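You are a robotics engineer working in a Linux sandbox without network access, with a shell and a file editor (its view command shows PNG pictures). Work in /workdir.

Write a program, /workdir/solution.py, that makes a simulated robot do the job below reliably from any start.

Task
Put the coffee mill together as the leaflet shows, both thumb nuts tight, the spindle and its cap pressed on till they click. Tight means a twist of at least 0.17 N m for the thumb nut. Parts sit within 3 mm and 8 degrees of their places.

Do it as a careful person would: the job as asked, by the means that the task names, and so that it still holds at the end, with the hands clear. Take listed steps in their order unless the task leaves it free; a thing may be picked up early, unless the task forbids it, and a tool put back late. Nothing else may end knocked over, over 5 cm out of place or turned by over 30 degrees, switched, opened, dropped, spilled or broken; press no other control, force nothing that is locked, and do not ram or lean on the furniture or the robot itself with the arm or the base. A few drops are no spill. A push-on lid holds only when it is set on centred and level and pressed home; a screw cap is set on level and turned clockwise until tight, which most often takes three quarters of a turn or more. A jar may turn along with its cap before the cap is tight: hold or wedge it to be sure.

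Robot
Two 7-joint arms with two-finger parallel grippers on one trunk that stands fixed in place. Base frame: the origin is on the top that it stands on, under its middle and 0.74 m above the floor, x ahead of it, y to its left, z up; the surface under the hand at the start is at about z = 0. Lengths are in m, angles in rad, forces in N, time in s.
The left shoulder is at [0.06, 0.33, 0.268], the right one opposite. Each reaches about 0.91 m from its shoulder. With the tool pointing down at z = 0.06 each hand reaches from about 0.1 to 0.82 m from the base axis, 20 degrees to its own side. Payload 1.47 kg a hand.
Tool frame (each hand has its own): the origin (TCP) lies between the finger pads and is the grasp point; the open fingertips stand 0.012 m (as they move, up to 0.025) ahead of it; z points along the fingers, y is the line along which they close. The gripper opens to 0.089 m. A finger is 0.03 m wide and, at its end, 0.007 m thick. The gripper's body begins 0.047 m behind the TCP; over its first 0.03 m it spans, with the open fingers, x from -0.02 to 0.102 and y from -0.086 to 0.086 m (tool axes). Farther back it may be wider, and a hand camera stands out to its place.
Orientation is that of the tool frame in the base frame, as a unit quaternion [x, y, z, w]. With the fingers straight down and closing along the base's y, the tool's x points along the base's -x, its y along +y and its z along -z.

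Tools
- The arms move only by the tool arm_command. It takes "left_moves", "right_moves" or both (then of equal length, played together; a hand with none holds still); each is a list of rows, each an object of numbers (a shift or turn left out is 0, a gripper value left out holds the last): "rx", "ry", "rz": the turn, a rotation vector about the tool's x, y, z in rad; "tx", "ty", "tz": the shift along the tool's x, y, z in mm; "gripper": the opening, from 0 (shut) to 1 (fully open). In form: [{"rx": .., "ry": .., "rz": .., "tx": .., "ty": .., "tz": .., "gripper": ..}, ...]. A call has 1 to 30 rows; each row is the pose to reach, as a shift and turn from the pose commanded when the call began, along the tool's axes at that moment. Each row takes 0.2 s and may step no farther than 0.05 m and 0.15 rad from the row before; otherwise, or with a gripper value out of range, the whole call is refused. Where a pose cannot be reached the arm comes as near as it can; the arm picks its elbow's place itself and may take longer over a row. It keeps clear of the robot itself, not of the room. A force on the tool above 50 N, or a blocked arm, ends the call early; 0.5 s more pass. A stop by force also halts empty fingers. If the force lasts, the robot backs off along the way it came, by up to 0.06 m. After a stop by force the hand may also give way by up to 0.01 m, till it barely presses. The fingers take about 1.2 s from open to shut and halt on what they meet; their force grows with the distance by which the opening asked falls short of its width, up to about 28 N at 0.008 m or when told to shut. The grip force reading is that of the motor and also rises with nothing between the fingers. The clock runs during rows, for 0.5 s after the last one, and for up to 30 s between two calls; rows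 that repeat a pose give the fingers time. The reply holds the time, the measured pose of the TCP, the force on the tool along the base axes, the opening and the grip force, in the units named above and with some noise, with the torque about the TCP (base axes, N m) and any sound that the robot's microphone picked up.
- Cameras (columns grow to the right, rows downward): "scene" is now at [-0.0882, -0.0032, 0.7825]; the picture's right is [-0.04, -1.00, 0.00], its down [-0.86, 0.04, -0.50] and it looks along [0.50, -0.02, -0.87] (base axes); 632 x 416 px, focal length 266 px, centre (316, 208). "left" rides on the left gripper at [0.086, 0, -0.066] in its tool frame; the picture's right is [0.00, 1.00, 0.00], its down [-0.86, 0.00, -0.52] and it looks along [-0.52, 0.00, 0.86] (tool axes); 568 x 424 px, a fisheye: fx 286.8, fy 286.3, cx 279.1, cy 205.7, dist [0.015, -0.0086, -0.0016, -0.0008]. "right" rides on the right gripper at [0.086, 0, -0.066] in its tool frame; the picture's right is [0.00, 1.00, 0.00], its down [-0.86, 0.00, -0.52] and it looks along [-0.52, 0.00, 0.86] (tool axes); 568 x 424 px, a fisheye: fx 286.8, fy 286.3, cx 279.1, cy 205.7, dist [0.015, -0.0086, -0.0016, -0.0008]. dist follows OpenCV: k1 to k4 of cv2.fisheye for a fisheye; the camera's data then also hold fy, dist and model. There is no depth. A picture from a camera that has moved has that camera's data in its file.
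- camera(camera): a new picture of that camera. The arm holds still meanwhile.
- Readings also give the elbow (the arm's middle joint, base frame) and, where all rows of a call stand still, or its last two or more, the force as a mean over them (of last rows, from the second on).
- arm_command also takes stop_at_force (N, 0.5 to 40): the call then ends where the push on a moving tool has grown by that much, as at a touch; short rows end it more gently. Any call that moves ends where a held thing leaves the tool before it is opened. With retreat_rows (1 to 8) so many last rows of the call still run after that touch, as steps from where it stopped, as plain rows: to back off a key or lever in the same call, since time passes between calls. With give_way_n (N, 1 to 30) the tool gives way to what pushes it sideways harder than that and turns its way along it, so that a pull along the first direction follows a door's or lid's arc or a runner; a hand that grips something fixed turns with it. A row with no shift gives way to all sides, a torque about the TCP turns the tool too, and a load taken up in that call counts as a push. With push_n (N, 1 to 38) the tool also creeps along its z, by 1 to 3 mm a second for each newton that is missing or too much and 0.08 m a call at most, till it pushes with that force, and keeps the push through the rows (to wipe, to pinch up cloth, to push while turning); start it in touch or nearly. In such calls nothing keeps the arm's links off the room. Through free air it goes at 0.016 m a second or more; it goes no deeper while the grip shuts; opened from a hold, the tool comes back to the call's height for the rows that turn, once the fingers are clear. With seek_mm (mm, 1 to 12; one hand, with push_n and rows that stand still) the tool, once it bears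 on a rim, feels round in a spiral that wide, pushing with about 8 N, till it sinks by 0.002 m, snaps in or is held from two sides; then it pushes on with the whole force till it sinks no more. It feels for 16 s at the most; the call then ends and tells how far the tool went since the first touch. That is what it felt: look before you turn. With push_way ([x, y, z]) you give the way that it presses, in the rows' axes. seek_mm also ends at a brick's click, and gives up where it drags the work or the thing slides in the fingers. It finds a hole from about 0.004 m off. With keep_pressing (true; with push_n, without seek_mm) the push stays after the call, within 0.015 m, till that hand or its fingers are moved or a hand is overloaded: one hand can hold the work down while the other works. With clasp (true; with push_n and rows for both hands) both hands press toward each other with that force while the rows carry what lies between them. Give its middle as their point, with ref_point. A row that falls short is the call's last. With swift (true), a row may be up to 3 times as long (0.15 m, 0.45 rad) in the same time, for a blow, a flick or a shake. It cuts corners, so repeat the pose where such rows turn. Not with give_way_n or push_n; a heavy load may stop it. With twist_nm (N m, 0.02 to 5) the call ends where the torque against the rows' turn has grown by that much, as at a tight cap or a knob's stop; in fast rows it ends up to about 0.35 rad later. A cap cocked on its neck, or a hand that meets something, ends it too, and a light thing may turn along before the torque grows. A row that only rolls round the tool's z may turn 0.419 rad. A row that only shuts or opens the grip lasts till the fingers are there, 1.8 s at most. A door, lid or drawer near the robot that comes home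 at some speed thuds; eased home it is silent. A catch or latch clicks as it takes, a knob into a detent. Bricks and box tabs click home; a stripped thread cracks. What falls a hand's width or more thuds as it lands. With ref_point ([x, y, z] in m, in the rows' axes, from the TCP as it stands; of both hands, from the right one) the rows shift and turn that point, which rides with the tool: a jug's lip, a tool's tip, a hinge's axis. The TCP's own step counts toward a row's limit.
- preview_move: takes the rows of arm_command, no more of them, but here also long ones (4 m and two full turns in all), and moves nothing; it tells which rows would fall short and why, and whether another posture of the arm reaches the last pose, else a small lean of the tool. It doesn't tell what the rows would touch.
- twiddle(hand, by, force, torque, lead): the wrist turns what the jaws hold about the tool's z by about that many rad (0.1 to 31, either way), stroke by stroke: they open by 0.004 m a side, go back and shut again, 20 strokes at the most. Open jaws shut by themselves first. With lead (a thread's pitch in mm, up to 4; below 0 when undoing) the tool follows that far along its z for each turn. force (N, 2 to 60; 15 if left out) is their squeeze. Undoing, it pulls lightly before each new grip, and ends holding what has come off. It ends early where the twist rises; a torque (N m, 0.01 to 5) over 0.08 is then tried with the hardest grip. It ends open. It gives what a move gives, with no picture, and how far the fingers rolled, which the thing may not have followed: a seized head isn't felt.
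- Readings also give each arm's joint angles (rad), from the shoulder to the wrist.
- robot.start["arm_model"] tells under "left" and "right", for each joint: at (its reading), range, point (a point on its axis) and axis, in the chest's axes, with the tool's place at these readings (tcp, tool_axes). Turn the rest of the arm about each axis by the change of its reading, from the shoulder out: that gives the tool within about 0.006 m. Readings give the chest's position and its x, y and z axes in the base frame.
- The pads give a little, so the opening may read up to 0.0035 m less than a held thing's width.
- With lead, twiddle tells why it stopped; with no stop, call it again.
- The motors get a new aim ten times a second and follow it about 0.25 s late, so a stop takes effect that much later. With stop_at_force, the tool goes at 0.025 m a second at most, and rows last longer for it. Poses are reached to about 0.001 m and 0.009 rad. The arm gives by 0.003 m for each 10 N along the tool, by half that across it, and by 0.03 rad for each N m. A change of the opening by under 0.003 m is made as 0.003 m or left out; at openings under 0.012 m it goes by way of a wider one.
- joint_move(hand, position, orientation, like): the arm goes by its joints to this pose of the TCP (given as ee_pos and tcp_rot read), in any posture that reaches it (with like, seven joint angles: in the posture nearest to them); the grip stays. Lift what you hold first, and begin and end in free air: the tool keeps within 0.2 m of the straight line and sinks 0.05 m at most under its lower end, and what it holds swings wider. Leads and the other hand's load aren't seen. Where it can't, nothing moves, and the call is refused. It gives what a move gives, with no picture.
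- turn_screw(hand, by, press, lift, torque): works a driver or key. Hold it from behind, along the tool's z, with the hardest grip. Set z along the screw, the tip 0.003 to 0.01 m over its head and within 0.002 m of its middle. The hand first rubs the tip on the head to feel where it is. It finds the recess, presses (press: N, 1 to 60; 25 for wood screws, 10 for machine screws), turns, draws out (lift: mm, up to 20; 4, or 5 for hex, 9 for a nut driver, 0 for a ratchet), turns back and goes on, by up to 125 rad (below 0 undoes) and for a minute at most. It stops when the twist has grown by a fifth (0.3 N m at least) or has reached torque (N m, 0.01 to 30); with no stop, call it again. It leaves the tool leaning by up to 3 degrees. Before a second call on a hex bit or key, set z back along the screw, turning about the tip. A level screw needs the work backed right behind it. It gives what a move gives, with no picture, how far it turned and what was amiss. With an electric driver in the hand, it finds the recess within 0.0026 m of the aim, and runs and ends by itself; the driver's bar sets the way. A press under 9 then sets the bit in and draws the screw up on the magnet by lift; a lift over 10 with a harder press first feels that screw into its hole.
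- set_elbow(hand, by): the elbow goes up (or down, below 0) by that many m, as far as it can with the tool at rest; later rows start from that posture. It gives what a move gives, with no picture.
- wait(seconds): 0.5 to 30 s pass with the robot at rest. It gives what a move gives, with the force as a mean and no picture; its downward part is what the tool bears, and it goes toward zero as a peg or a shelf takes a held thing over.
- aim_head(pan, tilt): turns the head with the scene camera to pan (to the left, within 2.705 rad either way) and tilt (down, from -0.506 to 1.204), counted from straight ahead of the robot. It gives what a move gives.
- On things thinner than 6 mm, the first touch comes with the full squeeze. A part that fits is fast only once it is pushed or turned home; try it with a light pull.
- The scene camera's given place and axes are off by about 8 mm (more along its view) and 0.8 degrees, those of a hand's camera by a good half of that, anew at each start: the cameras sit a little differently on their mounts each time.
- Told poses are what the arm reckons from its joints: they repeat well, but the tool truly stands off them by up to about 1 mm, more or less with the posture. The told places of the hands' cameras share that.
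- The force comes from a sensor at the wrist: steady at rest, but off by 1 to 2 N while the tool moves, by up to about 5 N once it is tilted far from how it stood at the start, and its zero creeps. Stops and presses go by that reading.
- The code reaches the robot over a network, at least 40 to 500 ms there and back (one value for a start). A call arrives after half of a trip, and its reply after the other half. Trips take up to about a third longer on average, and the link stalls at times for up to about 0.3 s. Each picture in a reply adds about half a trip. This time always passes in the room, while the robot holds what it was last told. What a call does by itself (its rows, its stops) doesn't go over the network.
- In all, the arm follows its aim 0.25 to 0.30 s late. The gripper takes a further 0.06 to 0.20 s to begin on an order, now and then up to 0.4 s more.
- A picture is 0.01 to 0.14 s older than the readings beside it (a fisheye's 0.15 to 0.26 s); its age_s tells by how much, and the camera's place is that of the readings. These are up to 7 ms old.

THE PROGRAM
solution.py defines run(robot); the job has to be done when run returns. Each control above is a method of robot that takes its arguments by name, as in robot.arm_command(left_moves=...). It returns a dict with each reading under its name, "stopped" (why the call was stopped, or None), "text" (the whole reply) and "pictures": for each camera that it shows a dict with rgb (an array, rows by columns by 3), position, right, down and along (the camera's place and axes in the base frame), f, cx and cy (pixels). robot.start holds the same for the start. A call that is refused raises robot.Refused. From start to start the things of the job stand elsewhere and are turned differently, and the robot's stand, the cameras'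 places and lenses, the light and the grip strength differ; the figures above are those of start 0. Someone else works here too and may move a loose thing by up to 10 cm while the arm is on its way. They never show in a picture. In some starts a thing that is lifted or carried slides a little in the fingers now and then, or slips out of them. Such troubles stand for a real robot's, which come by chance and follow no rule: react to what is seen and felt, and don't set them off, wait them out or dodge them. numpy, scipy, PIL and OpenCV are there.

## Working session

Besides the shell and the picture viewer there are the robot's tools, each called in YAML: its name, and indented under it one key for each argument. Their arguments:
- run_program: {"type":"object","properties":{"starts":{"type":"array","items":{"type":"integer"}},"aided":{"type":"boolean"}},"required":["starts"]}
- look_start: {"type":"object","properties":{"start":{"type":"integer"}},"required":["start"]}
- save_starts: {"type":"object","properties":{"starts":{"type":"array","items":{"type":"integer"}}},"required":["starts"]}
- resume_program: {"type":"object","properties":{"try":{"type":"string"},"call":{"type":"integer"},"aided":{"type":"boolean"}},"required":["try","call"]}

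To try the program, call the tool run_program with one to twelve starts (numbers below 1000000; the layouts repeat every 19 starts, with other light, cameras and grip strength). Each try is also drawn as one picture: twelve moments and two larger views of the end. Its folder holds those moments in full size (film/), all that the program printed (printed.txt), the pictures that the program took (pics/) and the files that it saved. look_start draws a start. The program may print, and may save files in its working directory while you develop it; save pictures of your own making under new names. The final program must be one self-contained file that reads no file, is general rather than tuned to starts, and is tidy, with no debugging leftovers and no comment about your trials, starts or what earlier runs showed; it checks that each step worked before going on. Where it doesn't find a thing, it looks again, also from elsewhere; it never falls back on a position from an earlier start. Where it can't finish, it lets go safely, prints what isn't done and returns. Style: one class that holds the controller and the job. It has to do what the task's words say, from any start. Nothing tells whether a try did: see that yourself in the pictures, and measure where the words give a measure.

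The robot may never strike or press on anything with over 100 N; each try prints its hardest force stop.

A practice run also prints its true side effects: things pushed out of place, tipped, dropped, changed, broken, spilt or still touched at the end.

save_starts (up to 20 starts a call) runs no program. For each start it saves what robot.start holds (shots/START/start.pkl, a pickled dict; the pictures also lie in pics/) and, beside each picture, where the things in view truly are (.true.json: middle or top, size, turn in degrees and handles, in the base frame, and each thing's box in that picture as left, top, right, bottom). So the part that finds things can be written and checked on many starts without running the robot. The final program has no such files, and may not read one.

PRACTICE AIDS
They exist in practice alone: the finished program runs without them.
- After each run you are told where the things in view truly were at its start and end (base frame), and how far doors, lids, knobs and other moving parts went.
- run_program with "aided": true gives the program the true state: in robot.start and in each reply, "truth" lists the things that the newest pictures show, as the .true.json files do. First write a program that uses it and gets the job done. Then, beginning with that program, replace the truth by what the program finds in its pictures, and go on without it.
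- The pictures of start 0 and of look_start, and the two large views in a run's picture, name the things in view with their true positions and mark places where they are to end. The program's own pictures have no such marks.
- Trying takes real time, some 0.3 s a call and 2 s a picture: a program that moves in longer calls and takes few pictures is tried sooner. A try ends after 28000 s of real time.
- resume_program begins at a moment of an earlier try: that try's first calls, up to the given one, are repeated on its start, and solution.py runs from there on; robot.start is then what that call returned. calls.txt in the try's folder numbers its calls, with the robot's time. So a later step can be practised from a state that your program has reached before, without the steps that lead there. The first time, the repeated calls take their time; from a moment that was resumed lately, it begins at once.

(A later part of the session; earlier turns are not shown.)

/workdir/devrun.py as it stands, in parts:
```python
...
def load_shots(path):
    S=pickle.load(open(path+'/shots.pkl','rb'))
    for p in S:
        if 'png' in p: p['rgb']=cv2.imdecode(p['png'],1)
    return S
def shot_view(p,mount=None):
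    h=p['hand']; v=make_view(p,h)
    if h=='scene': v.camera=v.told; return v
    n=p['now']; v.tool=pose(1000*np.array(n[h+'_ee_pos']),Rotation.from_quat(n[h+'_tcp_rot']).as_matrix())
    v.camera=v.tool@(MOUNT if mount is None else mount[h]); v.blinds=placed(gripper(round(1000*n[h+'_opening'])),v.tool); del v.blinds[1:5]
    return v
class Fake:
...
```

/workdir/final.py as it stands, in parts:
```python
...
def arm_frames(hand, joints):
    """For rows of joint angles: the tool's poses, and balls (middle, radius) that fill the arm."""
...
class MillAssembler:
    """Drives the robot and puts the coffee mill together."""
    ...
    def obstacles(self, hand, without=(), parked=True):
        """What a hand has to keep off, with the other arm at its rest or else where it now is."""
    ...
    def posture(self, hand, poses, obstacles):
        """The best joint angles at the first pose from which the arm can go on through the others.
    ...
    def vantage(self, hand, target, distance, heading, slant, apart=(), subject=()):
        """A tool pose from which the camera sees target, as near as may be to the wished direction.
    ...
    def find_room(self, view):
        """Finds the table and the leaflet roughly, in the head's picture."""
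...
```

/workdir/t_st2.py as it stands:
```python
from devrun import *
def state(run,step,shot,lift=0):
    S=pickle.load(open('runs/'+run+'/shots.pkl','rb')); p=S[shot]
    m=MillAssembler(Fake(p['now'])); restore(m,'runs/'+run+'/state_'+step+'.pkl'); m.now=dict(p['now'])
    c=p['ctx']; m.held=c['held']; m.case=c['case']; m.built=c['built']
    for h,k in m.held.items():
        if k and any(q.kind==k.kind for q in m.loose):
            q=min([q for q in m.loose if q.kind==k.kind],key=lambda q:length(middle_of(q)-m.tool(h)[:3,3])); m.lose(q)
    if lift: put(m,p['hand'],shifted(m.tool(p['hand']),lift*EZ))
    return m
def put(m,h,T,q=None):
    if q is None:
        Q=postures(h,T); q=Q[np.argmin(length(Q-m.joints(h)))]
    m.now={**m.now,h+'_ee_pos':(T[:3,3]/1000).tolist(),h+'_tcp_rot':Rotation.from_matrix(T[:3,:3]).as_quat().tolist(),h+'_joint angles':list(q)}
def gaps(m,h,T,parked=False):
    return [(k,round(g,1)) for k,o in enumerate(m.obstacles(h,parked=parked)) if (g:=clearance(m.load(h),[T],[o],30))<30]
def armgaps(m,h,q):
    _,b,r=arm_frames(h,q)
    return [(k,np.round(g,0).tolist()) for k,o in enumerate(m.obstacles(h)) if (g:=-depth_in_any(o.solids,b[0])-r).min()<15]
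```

run_program:
  starts: [43,45,49,22,35,37]
  aided: true

```text
start 43: the program ran to its end; ended at 273 s after 133 calls; force stops 0; side effects: none; picture: runs/029_start43/film.png
truly, at the start (base frame, m): coffee mill case middle [0.343, -0.089, 0.072], turned -174.0 degrees; grounds box middle [0.245, 0.085, 0.026], turned -87.0 degrees; cone burr middle [0.43, 0.104, 0.02], turned 19.0 degrees; ring burr middle [0.526, 0.328, 0.012], turned 107.0 degrees; burr spring middle [0.379, 0.126, 0.019], turned -54.0 degrees; thrust washer middle [0.293, 0.142, 0.018], turned -90.0 degrees; copper hopper middle [0.288, 0.278, 0.031], turned 109.0 degrees; bridge bar middle [0.46, -0.3, 0.02], turned -90.0 degrees; grind collar middle [0.663, -0.422, 0.009], turned -175.0 degrees; crank arm middle [0.41, -0.235, 0.021], turned 97.0 degrees; crank grip middle [0.183, -0.395, 0.018], turned -80.0 degrees; mill spindle middle [0.443, 0.056, 0.063], turned -90.0 degrees; thumb nut middle [0.197, -0.208, 0.007], turned -129.0 degrees; thumb nut middle [0.588, -0.371, 0.007], turned 70.0 degrees; spindle cap middle [0.336, -0.348, 0.016], turned -132.0 degrees; coffee mill leaflet middle [0.61, -0.093, 0.133], turned -89.0 degrees
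truly, at the end (base frame, m): coffee mill case middle [0.343, -0.089, 0.072], turned -174.0 degrees; grounds box middle [0.342, -0.068, 0.031], turned -174.0 degrees; cone burr middle [0.43, 0.104, 0.02], turned 19.0 degrees; ring burr middle [0.526, 0.328, 0.012], turned 107.0 degrees; burr spring middle [0.379, 0.126, 0.019], turned -54.0 degrees; thrust washer middle [0.293, 0.142, 0.018], turned -90.0 degrees; copper hopper middle [0.288, 0.278, 0.031], turned 109.0 degrees; bridge bar middle [0.46, -0.3, 0.02], turned -90.0 degrees; grind collar middle [0.663, -0.422, 0.009], turned -175.0 degrees; crank arm middle [0.41, -0.235, 0.021], turned 97.0 degrees; crank grip middle [0.183, -0.395, 0.018], turned -80.0 degrees; mill spindle middle [0.343, -0.089, 0.115], turned 141.0 degrees; thumb nut middle [0.197, -0.208, 0.007], turned -129.0 degrees; thumb nut middle [0.588, -0.371, 0.007], turned 70.0 degrees; spindle cap middle [0.336, -0.348, 0.016], turned -132.0 degrees; coffee mill leaflet middle [0.61, -0.093, 0.133], turned -89.0 degrees
stopped todo ['cone'] cpu 74 troubles 0 pokes 2 pops 0 thuds 0

start 45: the program ran to its end; ended at 394 s after 211 calls; force stops 0; side effects: none; picture: runs/029_start45/film.png
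truly, at the start (base frame, m): coffee mill case middle [0.322, 0.065, 0.072], turned -68.0 degrees; grounds box middle [0.247, 0.417, 0.026], turned 76.0 degrees; cone burr middle [0.437, 0.398, 0.02], turned 22.0 degrees; ring burr middle [0.546, 0.309, 0.012], turned -80.0 degrees; burr spring middle [0.353, 0.323, 0.019], turned 0.0 degrees; thrust washer middle [0.289, 0.343, 0.018], turned -96.0 degrees; copper hopper middle [0.367, 0.443, 0.033], turned 75.0 degrees; bridge bar middle [0.46, -0.15, 0.02], turned -90.0 degrees; grind collar middle [0.322, -0.25, 0.017], turned -168.0 degrees; crank arm middle [0.508, -0.319, 0.017], turned -63.0 degrees; crank grip middle [0.196, -0.072, 0.018], turned 60.0 degrees; mill spindle middle [0.429, 0.243, 0.063], turned -96.0 degrees; thumb nut middle [0.469, -0.062, 0.01], turned 142.0 degrees; thumb nut middle [0.334, -0.395, 0.007], turned 142.0 degrees; spindle cap middle [0.35, -0.205, 0.016], turned -170.0 degrees; blue crank board middle [0.38, -0.195, 0.01], turned -90.0 degrees
truly, at the end (base frame, m): coffee mill case middle [0.322, 0.065, 0.072], turned -68.0 degrees; grounds box middle [0.303, 0.057, 0.031], turned -68.0 degrees; cone burr middle [0.322, 0.065, 0.084], turned 91.0 degrees; ring burr middle [0.322, 0.065, 0.072], turned 62.0 degrees; burr spring middle [0.322, 0.065, 0.107], turned -75.0 degrees; thrust washer middle [0.289, 0.343, 0.018], turned -96.0 degrees; copper hopper middle [0.367, 0.443, 0.033], turned 75.0 degrees; bridge bar middle [0.46, -0.15, 0.02], turned -90.0 degrees; grind collar middle [0.322, -0.25, 0.017], turned -168.0 degrees; crank arm middle [0.508, -0.319, 0.017], turned -63.0 degrees; crank grip middle [0.196, -0.072, 0.018], turned 60.0 degrees; mill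 spindle middle [0.322, 0.065, 0.115], turned -128.0 degrees; thumb nut middle [0.469, -0.062, 0.01], turned 142.0 degrees; thumb nut middle [0.334, -0.395, 0.007], turned 142.0 degrees; spindle cap middle [0.35, -0.205, 0.016], turned -170.0 degrees; coffee mill leaflet middle [0.607, 0.053, 0.133], turned -91.0 degrees
stopped todo ['washer'] cpu 88 troubles 0 pokes 8 pops 0 thuds 0

start 49: the program ran to its end; ended at 554 s after 303 calls; force stops 0; side effects: none; picture: runs/029_start49/film.png
truly, at the start (base frame, m): coffee mill case middle [0.261, -0.125, 0.072], turned 92.0 degrees; grounds box middle [0.295, 0.024, 0.027], turned -138.0 degrees; cone burr middle [0.068, 0.097, 0.012], turned -74.0 degrees; ring burr middle [0.502, 0.215, 0.012], turned -113.0 degrees; burr spring middle [0.335, 0.15, 0.019], turned -90.0 degrees; thrust washer middle [0.26, 0.15, 0.018], turned -90.0 degrees; copper hopper middle [0.231, 0.272, 0.03], turned 123.0 degrees; bridge bar middle [0.41, -0.3, 0.02], turned -90.0 degrees; grind collar middle [0.507, -0.384, 0.009], turned 100.0 degrees; crank arm middle [0.423, -0.159, 0.013], turned -88.0 degrees; crank grip middle [0.37, -0.158, 0.018], turned 38.0 degrees; mill spindle middle [0.41, 0.065, 0.063], turned -90.0 degrees; thumb nut middle [0.163, -0.213, 0.007], turned -88.0 degrees; thumb nut middle [0.38, -0.419, 0.015], turned -117.0 degrees; spindle cap middle [0.325, -0.384, 0.016], turned -105.0 degrees; blue burr board middle [0.33, 0.145, 0.017], turned -90.0 degrees
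truly, at the end (base frame, m): coffee mill case middle [0.261, -0.125, 0.072], turned 92.0 degrees; grounds box middle [0.295, 0.024, 0.027], turned -138.0 degrees; cone burr middle [0.068, 0.097, 0.012], turned -74.0 degrees; ring burr middle [0.502, 0.215, 0.012], turned -113.0 degrees; burr spring middle [0.335, 0.15, 0.019], turned -90.0 degrees; thrust washer middle [0.26, 0.15, 0.018], turned -90.0 degrees; copper hopper middle [0.231, 0.272, 0.03], turned 123.0 degrees; bridge bar middle [0.41, -0.3, 0.02], turned -90.0 degrees; grind collar middle [0.507, -0.384, 0.009], turned 100.0 degrees; crank arm middle [0.423, -0.159, 0.013], turned -88.0 degrees; crank grip middle [0.37, -0.158, 0.018], turned 38.0 degrees; mill spindle middle [0.41, 0.065, 0.063], turned -90.0 degrees; thumb nut middle [0.163, -0.213, 0.007], turned -88.0 degrees; thumb nut middle [0.38, -0.419, 0.015], turned -117.0 degrees; spindle cap middle [0.325, -0.384, 0.016], turned -105.0 degrees
ended todo ['drawer'] cpu 71 troubles 16 pokes 0 pops 0 thuds 0

start 22: the program ran to its end; ended at 521 s after 278 calls; force stops 0; side effects: none; picture: runs/029_start22/film.png
truly, at the start (base frame, m): coffee mill case middle [0.34, 0.014, 0.072], turned 88.0 degrees; grounds box middle [0.556, 0.381, 0.019], turned -58.0 degrees; cone burr middle [0.402, 0.112, 0.017], turned 95.0 degrees; ring burr middle [0.184, 0.129, 0.012], turned -95.0 degrees; burr spring middle [0.364, 0.217, 0.019], turned 134.0 degrees; thrust washer middle [0.31, 0.25, 0.018], turned -90.0 degrees; copper hopper middle [0.199, 0.271, 0.025], turned 43.0 degrees; bridge bar middle [0.46, -0.2, 0.02], turned -90.0 degrees; grind collar middle [0.388, -0.451, 0.009], turned -147.0 degrees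; crank arm middle [0.361, -0.164, 0.021], turned -121.0 degrees; crank grip middle [0.186, -0.109, 0.018], turned -114.0 degrees; mill spindle middle [0.46, 0.165, 0.063], turned -90.0 degrees; thumb nut middle [0.365, -0.362, 0.015], turned 101.0 degrees; thumb nut middle [0.204, -0.232, 0.007], turned -86.0 degrees; spindle cap middle [0.358, -0.253, 0.016], turned 29.0 degrees; coffee mill leaflet middle [0.6, 0.0, 0.133], turned -90.0 degrees
truly, at the end (base frame, m): coffee mill case middle [0.34, 0.014, 0.072], turned 88.0 degrees; grounds box middle [0.556, 0.381, 0.019], turned -58.0 degrees; cone burr middle [0.402, 0.112, 0.017], turned 95.0 degrees; ring burr middle [0.184, 0.129, 0.012], turned -95.0 degrees; burr spring middle [0.364, 0.217, 0.019], turned 134.0 degrees; thrust washer middle [0.31, 0.25, 0.018], turned -90.0 degrees; copper hopper middle [0.199, 0.271, 0.025], turned 43.0 degrees; bridge bar middle [0.46, -0.2, 0.02], turned -90.0 degrees; grind collar middle [0.408, -0.457, 0.009], turned -110.0 degrees; crank arm middle [0.289, -0.525, 0.013], turned 134.0 degrees; crank grip middle [0.186, -0.109, 0.018], turned -114.0 degrees; mill spindle middle [0.46, 0.165, 0.063], turned -90.0 degrees; thumb nut middle [0.365, -0.362, 0.015], turned 101.0 degrees; thumb nut middle [0.204, -0.232, 0.007], turned -86.0 degrees; spindle cap middle [0.358, -0.253, 0.016], turned 29.0 degrees; small water glass middle [0.245, -0.71, 0.043], turned -90.0 degrees
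| c0 | c0 ! c0 | c0 | c0 | c0 aside9

start 35: the program ran to its end; ended at 498 s after 226 calls; force stops 0; side effects: none; picture: runs/029_start35/film.png
truly, at the start (base frame, m): coffee mill case middle [0.242, 0.0, 0.072], turned -173.0 degrees; grounds box middle [0.224, 0.442, 0.019], turned 77.0 degrees; cone burr middle [0.386, 0.281, 0.02], turned -147.0 degrees; ring burr middle [0.417, 0.349, 0.02], turned -14.0 degrees; burr spring middle [0.304, 0.216, 0.019], turned 134.0 degrees; thrust washer middle [0.26, 0.25, 0.018], turned -90.0 degrees; copper hopper middle [0.078, 0.16, 0.025], turned 4.0 degrees; bridge bar middle [0.41, -0.2, 0.02], turned -90.0 degrees; grind collar middle [0.492, -0.25, 0.009], turned -40.0 degrees; crank arm middle [0.25, -0.245, 0.021], turned 1.0 degrees; crank grip middle [0.296, -0.343, 0.026], turned 21.0 degrees; mill spindle middle [0.41, 0.165, 0.063], turned -90.0 degrees; thumb nut middle [0.301, -0.195, 0.015], turned -119.0 degrees; thumb nut middle [0.402, -0.067, 0.007], turned -2.0 degrees; spindle cap middle [0.308, -0.284, 0.016], turned -163.0 degrees; blue crank board middle [0.33, -0.245, 0.01], turned -90.0 degrees
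truly, at the end (base frame, m): coffee mill case middle [0.242, 0.0, 0.072], turned -173.0 degrees; grounds box middle [0.224, 0.442, 0.019], turned 77.0 degrees; cone burr middle [0.386, 0.281, 0.02], turned -147.0 degrees; ring burr middle [0.417, 0.349, 0.02], turned -14.0 degrees; burr spring middle [0.304, 0.216, 0.019], turned 134.0 degrees; thrust washer middle [0.26, 0.25, 0.018], turned -90.0 degrees; copper hopper middle [0.078, 0.16, 0.025], turned 4.0 degrees; bridge bar middle [0.41, -0.2, 0.02], turned -90.0 degrees; grind collar middle [0.492, -0.25, 0.009], turned -40.0 degrees; crank arm middle [0.315, -0.514, 0.008], turned -97.0 degrees; crank grip middle [0.296, -0.343, 0.026], turned 21.0 degrees; mill spindle middle [0.41, 0.165, 0.063], turned -90.0 degrees; thumb nut middle [0.301, -0.195, 0.015], turned -119.0 degrees; thumb nut middle [0.402, -0.067, 0.007], turned -2.0 degrees; spindle cap middle [0.308, -0.284, 0.016], turned -163.0 degrees; blue crank board middle [0.33, -0.245, 0.01], turned -90.0 degrees
| c0 | c90 aside-78 c0 | c90 c90 c90 c90 STUCK

start 37: the program ran to its end; ended at 518 s after 246 calls; force stops 0; side effects: none; picture: runs/029_start37/film.png
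truly, at the start (base frame, m): coffee mill case middle [0.31, 0.032, 0.072], turned 176.0 degrees; grounds box middle [0.16, 0.165, 0.019], turned -76.0 degrees; cone burr middle [0.438, 0.374, 0.02], turned 47.0 degrees; ring burr middle [0.582, 0.324, 0.012], turned 132.0 degrees; burr spring middle [0.348, 0.318, 0.019], turned -19.0 degrees; thrust washer middle [0.31, 0.3, 0.018], turned -90.0 degrees; copper hopper middle [0.552, 0.467, 0.025], turned 47.0 degrees; bridge bar middle [0.451, -0.143, 0.02], turned -89.0 degrees; grind collar middle [0.176, -0.343, 0.009], turned 147.0 degrees; crank arm middle [0.333, -0.141, 0.021], turned -93.0 degrees; crank grip middle [0.138, -0.225, 0.018], turned 137.0 degrees; mill spindle middle [0.46, 0.215, 0.063], turned -90.0 degrees; thumb nut middle [0.406, -0.357, 0.007], turned 91.0 degrees; thumb nut middle [0.549, -0.358, 0.007], turned 144.0 degrees; spindle cap middle [0.374, -0.15, 0.016], turned 84.0 degrees; blue burr board middle [0.38, 0.295, 0.017], turned -90.0 degrees
truly, at the end (base frame, m): coffee mill case middle [0.31, 0.032, 0.072], turned 176.0 degrees; grounds box middle [0.16, 0.165, 0.019], turned -76.0 degrees; cone burr middle [0.438, 0.374, 0.02], turned 47.0 degrees; ring burr middle [0.582, 0.324, 0.012], turned 132.0 degrees; burr spring middle [0.348, 0.318, 0.019], turned -19.0 degrees; thrust washer middle [0.31, 0.3, 0.018], turned -90.0 degrees; copper hopper middle [0.552, 0.467, 0.025], turned 47.0 degrees; bridge bar middle [0.451, -0.143, 0.02], turned -89.0 degrees; grind collar middle [0.176, -0.343, 0.009], turned 147.0 degrees; crank arm middle [0.407, -0.474, 0.013], turned 120.0 degrees; crank grip middle [0.138, -0.225, 0.018], turned 137.0 degrees; mill spindle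 middle [0.46, 0.215, 0.063], turned -90.0 degrees; thumb nut middle [0.406, -0.357, 0.007], turned 91.0 degrees; thumb nut middle [0.549, -0.358, 0.007], turned 144.0 degrees; spindle cap middle [0.374, -0.15, 0.016], turned 84.0 degrees; small water glass middle [0.245, -0.66, 0.043], turned -90.0 degrees
| c90 aside-90 c0 | c0 | c0 | c90 aside-90
```

```bash
cd /workdir; head -75 runs/029_start49/log.txt | cut -c1-330; grep -c "met something" runs/029_start49/log.txt; grep "Trouble" runs/029_start49/log.txt | cut -c1-100 | tail -5
```

```text
1 t=1.5 arm_command left {'rows': 4, 'last': {'tx': 109.62, 'ty': 75.63}} p [265.6, 188.6, 334.4] F [0.3, -0.2, -0.1] M [0.03, 0.06, 0.0] o 88.8 g 0.0 
2 t=2.8 arm_command right {'rows': 3, 'last': {'tx': 69.61, 'ty': -36.97}} p [280.1, -212.9, 366.3] F [0.2, -0.2, 0.2] M [0.03, 0.04, 0.0] o 88.8 g 0.1 
3 t=4.9 joint_move left {} p [309.9, 325.3, 299.8] F [-0.3, -0.3, -0.3] M [0.04, -0.05, 0.01] o 88.8 g 0.1 
4 t=7.0 joint_move right {} p [310.4, -325.1, 299.3] F [0.3, -0.3, 0.2] M [0.06, 0.03, 0.0] o 88.8 g 0.0 
7 camera scene shot 0
8 t=14.0 joint_move right {} p [310.0, -324.7, 459.7] F [0.0, -0.1, -0.4] M [0.04, -0.01, 0.0] o 88.8 g 0.0 
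9 t=16.8 joint_move left {} p [259.1, -137.0, 223.7] F [-0.1, -0.8, 0.3] M [0.09, -0.01, 0.01] o 88.8 g 0.0 
11 camera left shot 1
12 t=22.4 joint_move left {} p [239.1, -121.3, 185.2] F [-0.3, 0.0, 0.6] M [0.01, -0.04, 0.0] o 88.8 g 0.0 
14 camera left shot 2
15 t=30.3 joint_move left {} p [201.5, -139.8, 192.0] F [0.3, 0.0, 0.2] M [0.0, 0.04, 0.01] o 88.8 g 0.0 
17 camera left shot 3
18 t=34.0 joint_move left {} p [487.0, 27.5, 306.4] F [-0.2, 0.2, -0.1] M [-0.01, -0.04, 0.01] o 88.8 g 0.1 
19 t=36.0 joint_move left {} p [363.1, -117.3, 186.2] F [0.1, 0.2, 0.2] M [-0.02, 0.0, 0.01] o 88.8 g 0.1 
21 camera left shot 4
22 t=39.1 joint_move left {} p [202.9, -121.8, 229.4] F [0.0, -0.2, 0.2] M [0.04, -0.01, 0.0] o 88.8 g 0.1 
24 camera left shot 5
25 t=46.2 joint_move left {} p [171.3, 102.0, 282.0] F [0.2, 0.0, 0.3] M [-0.01, 0.01, 0.01] o 88.8 g 0.2 
26 t=47.9 joint_move left {} p [100.1, 158.0, 229.6] F [0.3, -0.1, 0.1] M [0.02, 0.04, 0.02] o 88.8 g 0.1 the left forearm leant on something, up to 33 N stops so far: 1 stopped (left hand): the arm was blocked (forearm on something outside); the commanded pose is now the measured one
Trouble at 48 s, with the drawer: the arm met something on its way.
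27 t=48.8 arm_command left {'stop_at_force': 15, 'rows': 1, 'last': {'tx': 0.13, 'tz': -0.38}} p [100.0, 158.0, 229.6] F [0.3, -0.2, 0.1] M [0.03, 0.04, 0.01] o 88.8 g 0.2 the left forearm leant on something, up to 15 N stops so far: 1
28 t=50.1 arm_command left {'rows': 3, 'last': {'tx': -12.09, 'ty': 62.88, 'tz': -79.03}} p [117.5, 86.0, 300.9] F [0.2, -0.4, 0.0] M [0.05, 0.01, 0.01] o 88.8 g 0.1 the left forearm leant on something, up to 13 N stops so far: 1
29 t=52.5 arm_command left {'rows': 3, 'last': {'tx': -0.57, 'ty': -0.95, 'tz': 0.77, 'rx': -0.02, 'ry': -0.32}} p [116.2, 87.0, 299.3] F [-0.1, 0.0, 0.1] M [0.0, -0.01, 0.0] o 88.8 g 0.1 the left forearm leant on something, up to 38 N hardest press of base, trunk or arm so far: 38 N stops so far: 2 stopped in row 3 (left hand):
30 t=53.4 arm_command right {'rows': 1, 'last': {'ty': 0.15}} p [309.8, -324.8, 460.0] F [0.3, 0.0, 0.0] M [0.0, 0.03, 0.0] o 88.8 g 0.1 hardest press of base, trunk or arm so far: 38 N stops so far: 2
31 t=58.6 joint_move left {} p [309.8, 325.6, 300.3] F [0.0, -0.2, 0.2] M [0.04, -0.01, 0.0] o 88.8 g 0.1 hardest press of base, trunk or arm so far: 38 N stops so far: 2
32 t=60.2 joint_move right {} p [309.7, -324.9, 299.9] F [0.2, -0.1, -0.3] M [0.02, 0.02, 0.0] o 88.8 g 0.0 hardest press of base, trunk or arm so far: 38 N stops so far: 2
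35 camera scene shot 6
36 t=67.3 joint_move right {} p [309.7, -325.1, 459.8] F [0.0, 0.1, -0.2] M [-0.02, 0.0, 0.01] o 88.8 g 0.1 hardest press of base, trunk or arm so far: 38 N stops so far: 2
37 t=70.2 joint_move left {} p [259.5, -136.8, 222.8] F [0.1, -0.1, 0.2] M [0.03, 0.01, 0.0] o 88.8 g 0.1 hardest press of base, trunk or arm so far: 38 N stops so far: 2
39 camera left shot 7
40 t=75.6 joint_move left {} p [239.0, -121.9, 184.8] F [0.3, -0.1, -0.1] M [0.02, 0.04, 0.0] o 88.8 g 0.1 hardest press of base, trunk or arm so far: 38 N stops so far: 2
42 camera left shot 8
43 t=83.5 joint_move left {} p [202.1, -139.7, 191.7] F [0.2, 0.1, -0.1] M [0.0, 0.02, 0.0] o 88.8 g 0.2 hardest press of base, trunk or arm so far: 38 N stops so far: 2
45 camera left shot 9
46 t=86.8 joint_move left {} p [278.1, -90.4, 205.7] F [0.1, 0.0, 0.2] M [0.01, -0.01, 0.0] o 88.8 g 0.0 hardest press of base, trunk or arm so far: 38 N stops so far: 2
47 t=89.5 joint_move left {} p [362.9, -117.7, 186.7] F [-0.2, 0.1, 0.0] M [-0.02, -0.02, 0.01] o 88.8 g 0.0 hardest press of base, trunk or arm so far: 38 N stops so far: 2
49 camera left shot 10
50 t=92.5 joint_move left {} p [202.4, -121.5, 229.8] F [0.0, -0.1, 0.0] M [0.02, 0.0, 0.0] o 88.8 g 0.1 hardest press of base, trunk or arm so far: 38 N stops so far: 2
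52 camera left shot 11
53 t=98.8 joint_move left {} p [233.8, 84.8, 385.9] F [-0.1, 0.1, 0.4] M [0.0, 0.0, 0.0] o 88.8 g 0.1 hardest press of base, trunk or arm so far: 38 N stops so far: 2
54 t=101.8 joint_move left {} p [116.3, 136.6, 261.4] F [0.2, -0.1, 0.2] M [0.02, 0.04, 0.01] o 88.8 g 0.0 the left forearm leant on something, up to 69 N hardest press of base, trunk or arm so far: 63 N stops so far: 3 stopped (left hand): the arm was blocked (forearm on something outside); the commanded pose is now the measure
Trouble at 102 s, with the drawer: the arm met something on its way.
55 t=102.9 arm_command left {'rows': 2, 'last': {'tx': 2.28, 'ty': 45.56, 'tz': -42.05}} p [130.2, 89.4, 300.3] F [0.2, -0.3, 0.2] M [0.05, 0.04, 0.02] o 88.8 g 0.0 hardest press of base, trunk or arm so far: 63 N stops so far: 3
56 t=103.8 arm_command right {'rows': 1, 'last': {'ty': 0.15}} p [309.7, -325.1, 459.6] F [0.0, 0.1, -0.1] M [-0.01, 0.01, 0.0] o 88.8 g 0.1 hardest press of base, trunk or arm so far: 63 N stops so far: 3
57 t=108.9 joint_move left {} p [310.0, 324.8, 300.2] F [-0.3, -0.1, 0.3] M [0.0, -0.05, 0.0] o 88.8 g 0.0 hardest press of base, trunk or arm so far: 63 N stops so far: 3
58 t=110.5 joint_move right {} p [310.0, -324.9, 300.0] F [-0.6, 0.3, -0.1] M [-0.03, -0.08, 0.0] o 88.8 g 0.1 hardest press of base, trunk or arm so far: 63 N stops so far: 3
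61 camera scene shot 12
62 t=118.3 joint_move right {} p [309.5, -325.5, 459.9] F [-0.3, 0.2, -0.3] M [-0.03, -0.05, 0.0] o 88.8 g 0.0 hardest press of base, trunk or arm so far: 63 N stops so far: 3
63 t=121.1 joint_move left {} p [259.6, -137.1, 222.8] F [0.0, -0.1, 0.5] M [0.02, 0.0, 0.0] o 88.8 g 0.1 hardest press of base, trunk or arm so far: 63 N stops so far: 3
65 camera left shot 13
66 t=126.8 joint_move left {} p [166.2, -52.5, 186.1] F [-0.1, -0.2, 0.3] M [0.05, 0.0, 0.02] o 88.8 g 0.0 hardest press of base, trunk or arm so far: 63 N stops so far: 3
68 camera left shot 14
69 t=129.6 arm_command left {'rows': 1, 'last': {'tx': -13.76, 'ty': 0.09, 'tz': -30.87}} p [166.1, -52.0, 219.8] F [0.1, -0.4, 0.4] M [0.08, 0.03, 0.01] o 88.8 g 0.2 hardest press of base, trunk or arm so far: 63 N stops so far: 3
70 t=135.9 joint_move left {} p [201.8, -140.0, 220.1] F [-0.1, -0.3, 0.1] M [0.05, -0.01, 0.0] o 88.8 g 0.0 hardest press of base, trunk or arm so far: 63 N stops so far: 3
71 t=136.8 arm_command left {'rows': 1, 'last': {'tx': -2.52, 'ty': -0.37, 'tz': 27.92, 'rx': 0.01}} p [201.9, -138.8, 192.0] F [0.0, -0.2, 0.1] M [0.03, -0.01, 0.0] o 88.8 g 0.0 hardest press of base, trunk or arm so far: 63 N stops so far: 3
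73 camera left shot 15
74 t=140.9 joint_move left {} p [299.5, -70.2, 230.7] F [0.0, 0.2, -0.2] M [-0.01, 0.0, 0.0] o 88.8 g 0.0 hardest press of base, trunk or arm so far: 63 N stops so far: 3
75 t=142.8 joint_move left {} p [364.0, -117.6, 185.8] F [0.2, -0.3, 0.2] M [0.02, 0.02, -0.01] o 88.8 g 0.2 hardest press of base, trunk or arm so far: 63 N stops so far: 3
77 camera left shot 16
78 t=145.9 joint_move left {} p [202.5, -121.5, 229.6] F [-0.2, -0.3, 0.4] M [0.06, -0.03, -0.02] o 88.8 g 0.0 hardest press of base, trunk or arm so far: 63 N stops so far: 3
80 camera left shot 17
81 t=152.4 joint_move left {} p [190.8, 145.2, 289.2] F [0.3, -0.1, 0.0] M [0.02, 0.04, 0.01] o 88.8 g 0.1 hardest press of base, trunk or arm so far: 63 N stops so far: 3
82 t=154.0 joint_move left {} p [106.9, 159.1, 232.1] F [0.5, -0.4, 0.3] M [0.05, 0.08, 0.03] o 88.8 g 0.0 the left forearm leant on something, up to 32 N hardest press of base, trunk or arm so far: 63 N stops so far: 4 stopped (left hand): the arm was blocked (forearm on something outside); the commanded pose is now the measure
Trouble at 154 s, with the drawer: the arm met something on its way.
83 t=155.3 arm_command left {'rows': 3, 'last': {'tx': -6.29, 'ty': 65.03, 'tz': -75.09}} p [127.2, 88.1, 301.4] F [0.4, -0.3, 0.1] M [0.04, 0.06, 0.02] o 88.8 g 0.2 the left forearm leant on something, up to 14 N hardest press of base, trunk or arm so far: 63 N stops so far: 4
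84 t=157.7 arm_command left {'rows': 3, 'last': {'tx': -0.71, 'ty': -1.27, 'tz': 1.26, 'rx': -0.02, 'ry': -0.33}} p [126.9, 89.1, 298.9] F [0.1, -0.2, 0.2] M [0.02, 0.01, 0.0] o 88.8 g 0.0 the left forearm leant on something, up to 34 N hardest press of base, trunk or arm so far: 63 N stops so far: 5 stopped in row 3 (left hand)
85 t=158.6 arm_command right {'rows': 1, 'last': {'tx': 0.01, 'ty': 0.36}} p [309.6, -325.4, 459.8] F [-0.2, 0.2, 0.0] M [-0.04, -0.03, 0.0] o 88.8 g 0.2 hardest press of base, trunk or arm so far: 63 N stops so far: 5
86 t=163.8 joint_move left {} p [310.0, 325.5, 300.0] F [0.1, -0.3, 0.1] M [0.06, 0.02, 0.0] o 88.8 g 0.1 hardest press of base, trunk or arm so far: 63 N stops so far: 5
87 t=165.4 joint_move right {} p [310.0, -325.2, 299.7] F [0.1, 0.2, 0.0] M [-0.03, 0.02, 0.01] o 88.8 g 0.0 hardest press of base, trunk or arm so far: 63 N stops so far: 5
90 camera scene shot 18
91 t=173.0 joint_move right {} p [310.2, -325.1, 460.0] F [0.0, 0.2, 0.0] M [-0.03, 0.02, 0.01] o 88.8 g 0.1 hardest press of base, trunk or arm so far: 63 N stops so far: 5
92 t=175.8 joint_move left {} p [258.6, -136.9, 223.1] F [0.0, -0.3, 0.1] M [0.05, 0.0, 0.0] o 88.8 g 0.0 hardest press of base, trunk or arm so far: 63 N stops so far: 5
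94 camera left shot 19
95 t=181.5 joint_move left {} p [166.4, -51.8, 185.8] F [-0.3, -0.6, 0.4] M [0.1, -0.02, 0.04] o 88.8 g 0.0 hardest press of base, trunk or arm so far: 63 N stops so far: 5
97 camera left shot 20
16
Trouble at 537 s, with the drawer: the arm met something on its way.
Trouble at 540 s, with the drawer: the arm met something on its way.
Trouble at 544 s, with the drawer: the arm met something on its way.
Trouble at 547 s, with the drawer: the arm met something on its way.
Trouble at 550 s, with the drawer: the arm met something on its way.
```

```bash
cd /workdir && grep -A14 "TEST DROP" runs/029_start35/log.txt | tail -14 | cut -c1-200; tail -50 runs/029_start35/log.txt | grep -v "joint_move\|camera" | cut -c1-250; grep -B3 -A3 Trouble runs/029_start22/log.txt | cut -c1-250
```

```text
168 t=357.2 arm_command right {'rows': 1, 'last': {'tx': -24.49, 'ty': 4.19, 'tz': 24.65}} p [247.9, -513.6, 229.3] F [0.1, -0.2, -0.7] M [-0.03, -0.26, 0.12] o 49.2 g 0.1 
169 t=359.9 joint_move right {} p [235.6, -595.2, 466.9] F [-0.3, -0.2, 0.0] M [-0.02, -0.14, 0.16] o 49.5 g 0.1 
170 t=363.1 joint_move right {} p [267.2, -527.0, 219.3] F [0.4, -0.7, -0.3] M [0.1, 0.06, -0.01] o 49.2 g 0.1 
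171 t=364.0 arm_command right {'rows': 1, 'last': {'tx': -3.11, 'ty': -0.4, 'tz': 19.5}} p [267.9, -527.0, 200.7] F [0.0, -0.3, 0.2] M [0.06, 0.0, 0.0] o 49.5 g 0.0 
173 camera right shot 40
174 t=369.2 joint_move right {} p [288.6, -459.4, 199.4] F [0.3, -0.4, 0.1] M [0.06, 0.04, 0.0] o 49.5 g 0.1 
176 camera right shot 41
  known [('spring', 0.67, 0), ('crank', 0.8, 90)] missing []
177 t=386.8 joint_move right {} p [360.2, -562.9, 174.0] F [0.0, 0.1, 0.1] M [-0.01, 0.01, 0.0] o 49.5 g 0.1 
179 camera right shot 42
180 t=390.5 joint_move right {} p [368.8, -475.3, 175.0] F [0.0, -0.2, 0.3] M [0.04, 0.01, -0.01] o 49.5 g 0.2 
182 camera right shot 43
183 t=394.1 joint_move right {} p [294.5, -450.1, 174.5] F [0.1, -0.2, 0.5] M [0.05, 0.03, 0.0] o 49.2 g 0.1 
185 camera right shot 44
  known [('spring', 0.67, 0), ('crank', 0.8, 90)] missing []
  inspected [('crank', 0.73, 90), ('crank', 0.47, 0), ('crank', 0.76, 118)]
    TRUE crank [0.315, -0.514, 0.008] tilt 90 | believed [[312.0, -513.0, 9.5]]
186 t=407.5 arm_command right {'rows': 1, 'last': {'gripper': 0.0}} p [295.0, -450.5, 174.7] F [0.2, -0.2, 0.6] M [0.04, 0.02, 0.0] o 0.0 g 20.0 
188 t=414.3 arm_command right {'stop_at_force': 3.0, 'rows': 22, 'last': {'tx': -18.46, 'ty': -0.26, 'tz': 49.47}} p [309.5, -471.1, 47.5] F [0.2, -0.4, 0.4] M [0.06, 0.08, 0.0] o 0.0 g 21.0 stopped in row 22 (right hand): the force on the tool chang
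  dragged [-24.62   4.34   0.  ] [ 0.02 -0.73 -5.46]
189 t=415.6 arm_command right {'rows': 3, 'last': {'tx': 15.18, 'ty': 0.05, 'tz': -42.36}} p [308.9, -470.1, 92.2] F [0.1, -0.5, -0.6] M [0.1, 0.03, -0.01] o 0.0 g 20.8 
  inspected [('crank', 0.76, 118), ('crank', 0.42, 9), ('crank', 0.78, 117)]
    TRUE crank [0.315, -0.514, 0.008] tilt 90 | believed [[312.1, -513.0, 9.5]]
199 t=445.1 arm_command right {'rows': 1, 'last': {'gripper': 0.0}} p [292.2, -449.3, 174.5] F [0.1, -0.1, -0.2] M [0.03, 0.01, 0.0] o 0.0 g 19.9 
201 t=451.5 arm_command right {'stop_at_force': 3.0, 'rows': 20, 'last': {'tx': -17.37, 'ty': -0.09, 'tz': 49.44}} p [309.5, -469.8, 47.6] F [0.3, -0.8, 0.5] M [0.09, 0.07, 0.0] o 0.0 g 20.0 stopped in row 20 (right hand): the force on the tool chang
  dragged [-24.62   4.34   0.  ] [-0.05  0.53 -5.32]
202 t=452.8 arm_command right {'rows': 3, 'last': {'tx': 15.36, 'ty': -0.06, 'tz': -42.3}} p [309.3, -470.3, 93.1] F [0.5, -0.8, -0.6] M [0.14, 0.09, 0.0] o 0.0 g 20.6 
  inspected [('crank', 0.76, 118), ('crank', 0.47, 0), ('crank', 0.78, 118)]
    TRUE crank [0.315, -0.514, 0.008] tilt 90 | believed [[312.3, -513.1, 9.6]]
212 t=477.0 arm_command right {'rows': 1, 'last': {'gripper': 0.0}} p [292.5, -449.2, 174.5] F [0.2, -0.4, 0.2] M [0.08, 0.02, -0.01] o 0.0 g 20.4 
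214 t=483.4 arm_command right {'stop_at_force': 3.0, 'rows': 20, 'last': {'tx': -17.93, 'ty': -0.17, 'tz': 49.24}} p [309.7, -470.5, 47.7] F [0.1, -0.1, 0.0] M [0.07, 0.06, 0.01] o 0.0 g 20.6 stopped in row 20 (right hand): the force on the tool chan
  dragged [-24.62   4.34   0.  ] [-0.16 -0.02 -5.42]
215 t=484.9 arm_command right {'rows': 3, 'last': {'tx': 15.48, 'ty': 0.06, 'tz': -42.25}} p [309.1, -470.2, 93.2] F [0.0, -0.3, -0.4] M [0.06, 0.01, -0.01] o 0.0 g 21.1 
  inspected [('crank', 0.78, 118), ('crank', 0.49, 0), ('crank', 0.8, 117)]
    TRUE crank [0.315, -0.514, 0.008] tilt 90 | believed [[312.4, -512.9, 9.5]]
143 t=282.5 joint_move right {} p [302.6, -465.4, 79.9] F [-0.1, -0.1, -0.3] M [0.0, -0.02, -0.01] o 34.3 g 0.0 
145 camera right shot 33
  located crank [ 0.04 -0.    0.  ] -0.02 0.97
Trouble at the crank is no longer where it was
146 t=290.4 arm_command right {'stop_at_force': 15, 'rows': 8, 'last': {'tx': 0.2, 'ty': 0.37, 'tz': -150.0}} p [302.1, -464.5, 229.7] F [-0.2, 0.0, -0.9] M [0.0, -0.04, -0.01] o 34.3 g 0.2 
147 t=292.5 joint_move right {} p [273.4, -522.8, 199.6] F [-0.2, 0.0, -0.2] M [0.0, -0.02, 0.0] o 34.3 g 0.0 
149 camera right shot 34
```

```bash
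cd /workdir && ls runs/029_start49/film; cat > t_49.py <<'E'
from t_st2 import *
S=load_shots('runs/029_start49')
m=MillAssembler(Fake(S[0]['now'])); v=shot_view(S[0]); m.find_room(v); print(m.table[:3,3],m.leaflet[:3,3]); m.case=S[5]['ctx']['case']; m.now=S[5]['now']
T=m.vantage('left',np.array([90.,160,0]),320,20*DEG,12*DEG); print(T[:3,3],T[:3,0])
p=m.posture('left',[T],m.obstacles('left')); print(p)
_,b,r=arm_frames('left',p.joints); print(np.c_[b[0],r]); print(armgaps(m,'left',p.joints))
cv2.imwrite('v/a.png',cv2.resize(S[0]['rgb'][...,::-1],None,fx=2,fy=2))
E
python t_49.py; sed -n '/^2[7-9][0-9] /p' runs/029_start49/log.txt | cut -c1-260 | tail -12
```

```text
00_0s.png
01_22s.png
02_63s.png
03_89s.png
04_121s.png
05_168s.png
06_214s.png
07_278s.png
08_329s.png
09_405s.png
10_520s.png
11_554s.png
[273.69 -79.74   0.  ] [ 432.54 -100.72    0.  ]
[ 94.82 164.05 222.57] [0.72 0.61 0.33]
namespace(joints=array([ 1.89, -0.95, -0.15,  2.75, -0.31,  1.61,  2.55]), cost=np.float64(0.06484895126981352))
[[116.67 499.58 396.19  70.  ]
 [133.43 524.65 480.9   75.  ]
 [120.11 441.1  532.31  65.  ]
 [ 97.79 354.76 518.29  55.  ]
 [ 75.03 270.2  497.52  55.  ]
 [ 51.67 183.16 476.65  55.  ]
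 [ 28.23 108.17 475.02  50.  ]
 [ 45.69 122.82 408.84  48.  ]]
[(4, [41.0, 11.0, 104.0, 200.0, 285.0, 372.0, 452.0, 439.0])]
288 t=534.5 arm_command left {'rows': 2, 'last': {'tx': -30.48, 'ty': -31.01, 'tz': -17.87}} p [161.8, 81.8, 298.4] F [0.0, -0.1, 0.4] M [0.02, 0.02, 0.0] o 88.8 g 0.1 the left upper arm leant on something, up to 72 N hardest press of base, trunk or arm so far
289 t=535.5 arm_command right {'rows': 1, 'last': {'ty': 0.05}} p [309.9, -325.1, 459.9] F [-0.5, 0.3, 0.4] M [-0.05, -0.07, 0.01] o 88.8 g 0.0 hardest press of base, trunk or arm so far: 63 N stops so far: 16
290 t=537.2 joint_move left {} p [197.8, 104.6, 297.9] F [0.1, -0.3, 0.4] M [0.04, 0.03, 0.01] o 88.8 g 0.1 the left forearm leant on something, up to 20 N hardest press of base, trunk or arm so far: 63 N stops so far: 17 stopped (left hand): the arm was block
291 t=538.4 arm_command left {'rows': 1, 'last': {'tx': -12.27, 'ty': -6.35, 'tz': -3.84}} p [196.0, 105.5, 297.7] F [0.3, -0.2, 0.6] M [0.02, 0.06, 0.0] o 88.8 g 0.0 the left forearm leant on something, up to 52 N hardest press of base, trunk or arm so far: 6
292 t=539.3 arm_command right {'rows': 1, 'last': {'ty': 0.05}} p [309.9, -325.0, 459.8] F [-0.5, 0.3, 0.2] M [-0.05, -0.07, 0.01] o 88.8 g 0.0 the left forearm leant on something, up to 11 N hardest press of base, trunk or arm so far: 63 N stops so far: 18
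293 t=540.5 joint_move left {} p [196.6, 106.0, 296.7] F [0.2, -0.2, 0.5] M [0.04, 0.05, 0.0] o 88.8 g 0.1 the left forearm leant on something, up to 50 N hardest press of base, trunk or arm so far: 63 N stops so far: 19 stopped (left hand): the arm was blocke
294 t=541.7 arm_command left {'rows': 1, 'last': {'tx': -10.57, 'ty': -5.47, 'tz': -4.7}} p [194.8, 106.9, 296.4] F [0.0, -0.3, 0.3] M [0.05, 0.01, 0.01] o 88.8 g 0.1 the left forearm leant on something, up to 47 N hardest press of base, trunk or arm so far: 6
295 t=542.6 arm_command right {'rows': 1, 'last': {'ty': 0.05}} p [309.9, -325.1, 459.9] F [-0.3, 0.5, 0.3] M [-0.08, -0.04, 0.01] o 88.8 g 0.0 the left forearm leant on something, up to 9 N hardest press of base, trunk or arm so far: 63 N stops so far: 20
296 t=543.9 joint_move left {} p [197.2, 109.0, 296.3] F [-0.1, -0.4, 0.3] M [0.05, -0.01, 0.01] o 88.8 g 0.0 the left forearm leant on something, up to 28 N hardest press of base, trunk or arm so far: 63 N stops so far: 21 stopped (left hand): the arm was blo
297 t=544.9 arm_command left {'rows': 1, 'last': {'tx': -8.61, 'ty': -4.44, 'tz': -4.72}} p [195.0, 110.6, 296.4] F [0.2, -0.3, 0.3] M [0.04, 0.03, 0.0] o 88.8 g 0.0 the left forearm leant on something, up to 46 N hardest press of base, trunk or arm so far: 63
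298 t=545.8 arm_command right {'rows': 1, 'last': {'ty': 0.05}} p [309.9, -325.1, 459.9] F [-0.5, 0.1, 0.3] M [-0.02, -0.07, 0.01] o 88.8 g 0.0 the left forearm leant on something, up to 8 N hardest press of base, trunk or arm so far: 63 N stops so far: 22
299 t=547.1 joint_move left {} p [197.9, 112.4, 296.1] F [0.0, -0.6, 0.5] M [0.08, 0.02, 0.02] o 88.8 g 0.0 the left forearm leant on something, up to 31 N hardest press of base, trunk or arm so far: 63 N stops so far: 23 stopped (left hand): the arm was block
```

View /workdir/runs/029_start49/film.png

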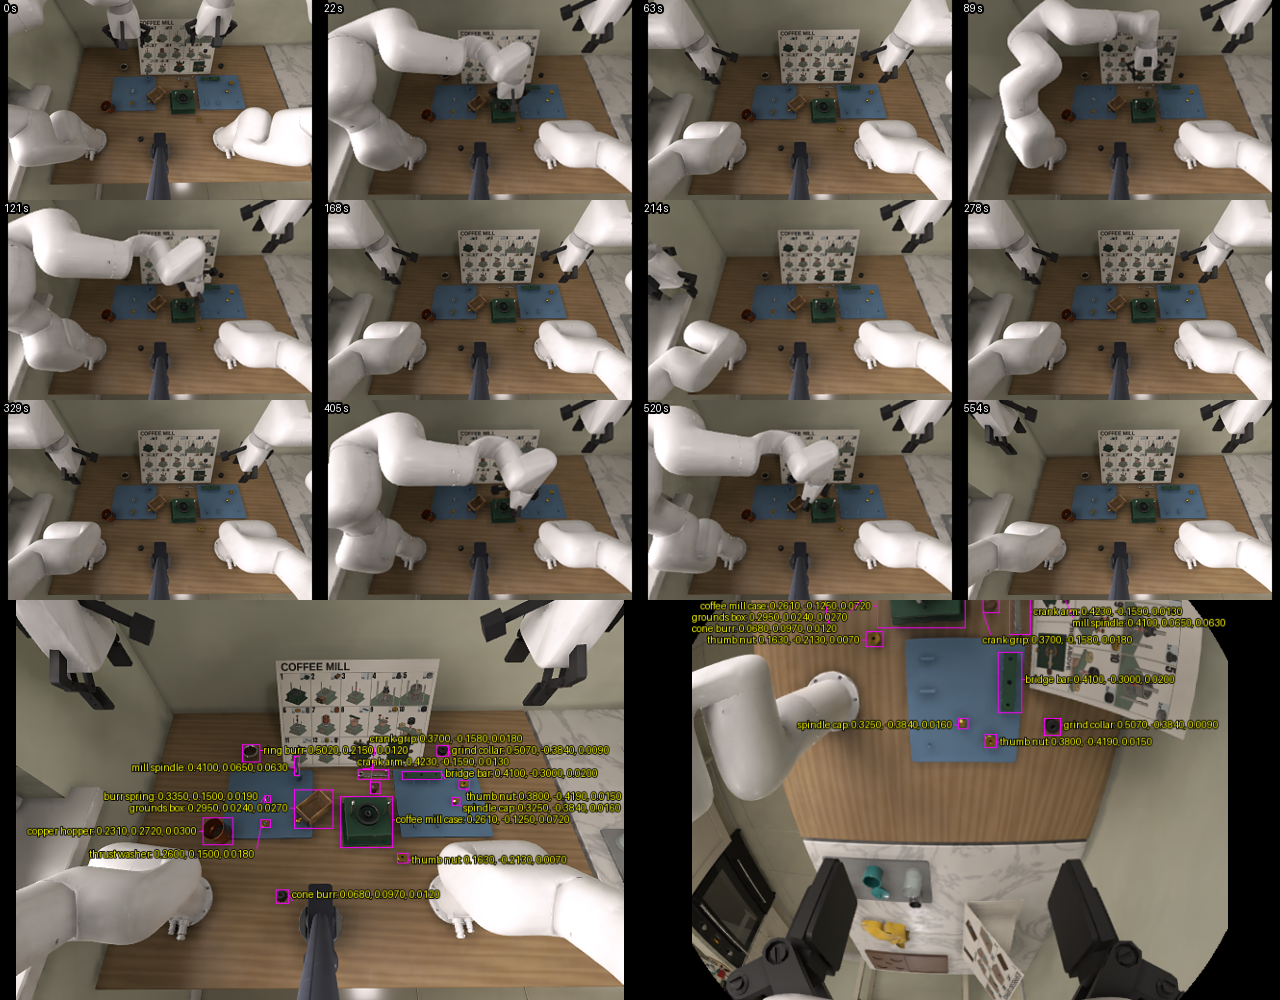

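```bash
cd /workdir && grep -H "room table" runs/02[3-9]*/log.txt | sed 's/runs\///; s/\/log.txt//' | awk '{$2="";$3=""; print}' | cut -c1-100; grep -l "leant" runs/02[3-9]*/log.txt | while read f; do echo $f $(grep -c "leant" $f); grep -m2 "leant" $f | cut -c1-300; done
```

```text
023_start3:   [ 5.45 0.22 -1.4 ] [325.65 5.98] 0.37
023_start5:   [ 2.42 -6.89 -0.23] [ 327.1 -105.49] 0.39
023_start6:   [ 2.62 -4.28 0.01] [325.81 44.07] 0.39
023_start7:   [-7.9 -6.16 0.1 ] [326.8 55.51] 0.38
024_start19:   [-35.87 31.95 0.25] [327. -54.13]
024_start22:   [ 10.78 -16.04 -0.55] [327.59 -5.05]
024_start25:   [-1.48 -4.55 0.13] [326.1 44.08]
024_start32:   [15.43 6.77 -0.09] [327.16 -55.54]
024_start38:   [-25.49 -2.91 1.61] [325.39 -55.85]
025_start21:   [ 1.85 7.16 -0.33] [326.6 -55.12]
025_start23:   [ 11.96 -16.18 0.15] [276.34 -54.27]
025_start24:   [ -6.58 -26.3 -0.54] [ 325.86 -105. ]
025_start26:   [-0.74 -1.87 0.91] [325.56 43.04]
025_start27:   [-18.6 -0.64 0.08] [226.49 43.89]
025_start28:   [-5.02 -3.24 0.33] [227.09 92.94]
025_start29:   [ -9.79 -31.27 -0.45] [323.86 93.64]
025_start31:   [-42.92 -9.91 -0.27] [225.86 93.05]
025_start33:   [-7.36 3.69 0.6 ] [327.33 -5.26]
025_start35:   [13.13 9.48 0.41] [277.7 -5.47]
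025_start38:   [-25.37 -2.19 1.61] [325.53 -55.13]
025_start39:   [ 1.82 0.79 -0.48] [275.74 103.56]
026_start20:   [ 7.67 -2.14 0.64] [276.68 93.48]
026_start21:   [ 1.99 6.49 -0.24] [326.56 -55.83]
026_start24:   [ -6.49 -26.53 -0.57] [ 325.76 -104.97]
026_start27:   [-19.63 -0.72 -0.02] [225.56 44.03]
026_start29:   [-11.8 -31.13 -0.55] [321.5 93.73]
026_start30:   [ 13.7 -16.88 0.18] [278.86 -92.99]
026_start31:   [-43.05 -9.22 -0.29] [226.47 93.61]
026_start33:   [-9.68 3.77 0.6 ] [325.3 -4.77]
026_start34:   [-5.38 -3.32 0.96] [227.71 -4.39]
026_start35:   [14.42 9.81 0.52] [278.87 -5.41]
026_start36:   [ 1.78 1.2 -0.59] [324.24 54.12]
026_start37:   [-5.24 4.42 0.76] [326.16 45.06]
027_start19:   [-36.51 31.72 0.26] [326.1 -54.57]
027_start22:   [ 10.49 -16.39 -0.53] [327.09 -5.39]
027_start25:   [-2.41 -4.82 0.24] [325.43 43.43]
027_start30:   [ 11.05 -28.16 0.24] [ 276.08 -104.27]
027_start35:   [14.2 19.92 0.43] [278.84 5.04]
027_start37:   [-5.09 3.73 0.82] [326.31 44.3 ]
029_start22:   [ 11.06 -16.58 -0.38] [327.67 -5.7 ]
029_start35:   [13.82 9.42 0.53] [278.26 -5.8 ]
029_start37:   [-4.55 4.5 0.68] [326.83 44.96]
029_start43:   [ 7.09 -9.58 0.13] [ 324.72 -103.9 ]
029_start45:   [ 1.62 -8.57 -0.15] [325.92 44.06]
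runs/026_start30/log.txt 3
27 t=45.8 joint_move left {} p [95.3, 164.2, 221.3] F [-0.7, 0.6, 0.1] M [-0.09, -0.09, -0.04] o 88.7 g 0.0 the left upper arm leant on something, up to 42 N hardest press of base, trunk or arm so far: 40 N
30 t=48.2 arm_command left {'rows': 3, 'last': {'tx': 25.49, 'ty': 0.11, 'tz': -74.14}} p [94.2, 164.4, 243.4] F [-0.6, 0.5, 0.0] M [-0.08, -0.08, -0.03] o 88.7 g 0.0 the left upper arm leant on something, up to 49 N hardest press of base, trunk or arm so far: 46 N stops so far: 1 stopped in row 3 (
runs/027_start30/log.txt 2
27 t=45.5 joint_move left {} p [95.0, 164.4, 222.1] F [-0.4, 0.6, 0.1] M [-0.09, -0.06, -0.03] o 88.7 g 0.0 the left upper arm leant on something, up to 26 N
30 t=48.1 arm_command left {'rows': 3, 'last': {'tx': 25.18, 'ty': -0.27, 'tz': -73.4}} p [94.7, 164.4, 300.0] F [-0.8, 0.4, 0.0] M [-0.07, -0.11, -0.05] o 88.7 g 0.0 the left upper arm leant on something, up to 38 N hardest press of base, trunk or arm so far: 35 N
runs/027_start35/log.txt 1
276 t=583.4 joint_move left {} p [520.7, 500.2, 257.7] F [0.0, -0.7, -0.6] M [0.08, 0.02, -0.06] o 56.4 g 27.0 the left wrist leant on something, up to 79 N stops so far: 1 stopped (left hand): the arm was blocked; the commanded pose is now the measured one
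runs/029_start49/log.txt 38
26 t=47.9 joint_move left {} p [100.1, 158.0, 229.6] F [0.3, -0.1, 0.1] M [0.02, 0.04, 0.02] o 88.8 g 0.1 the left forearm leant on something, up to 33 N stops so far: 1 stopped (left hand): the arm was blocked (forearm on something outside); the commanded pose is now the measured one
27 t=48.8 arm_command left {'stop_at_force': 15, 'rows': 1, 'last': {'tx': 0.13, 'tz': -0.38}} p [100.0, 158.0, 229.6] F [0.3, -0.2, 0.1] M [0.03, 0.04, 0.01] o 88.8 g 0.2 the left forearm leant on something, up to 15 N stops so far: 1
```

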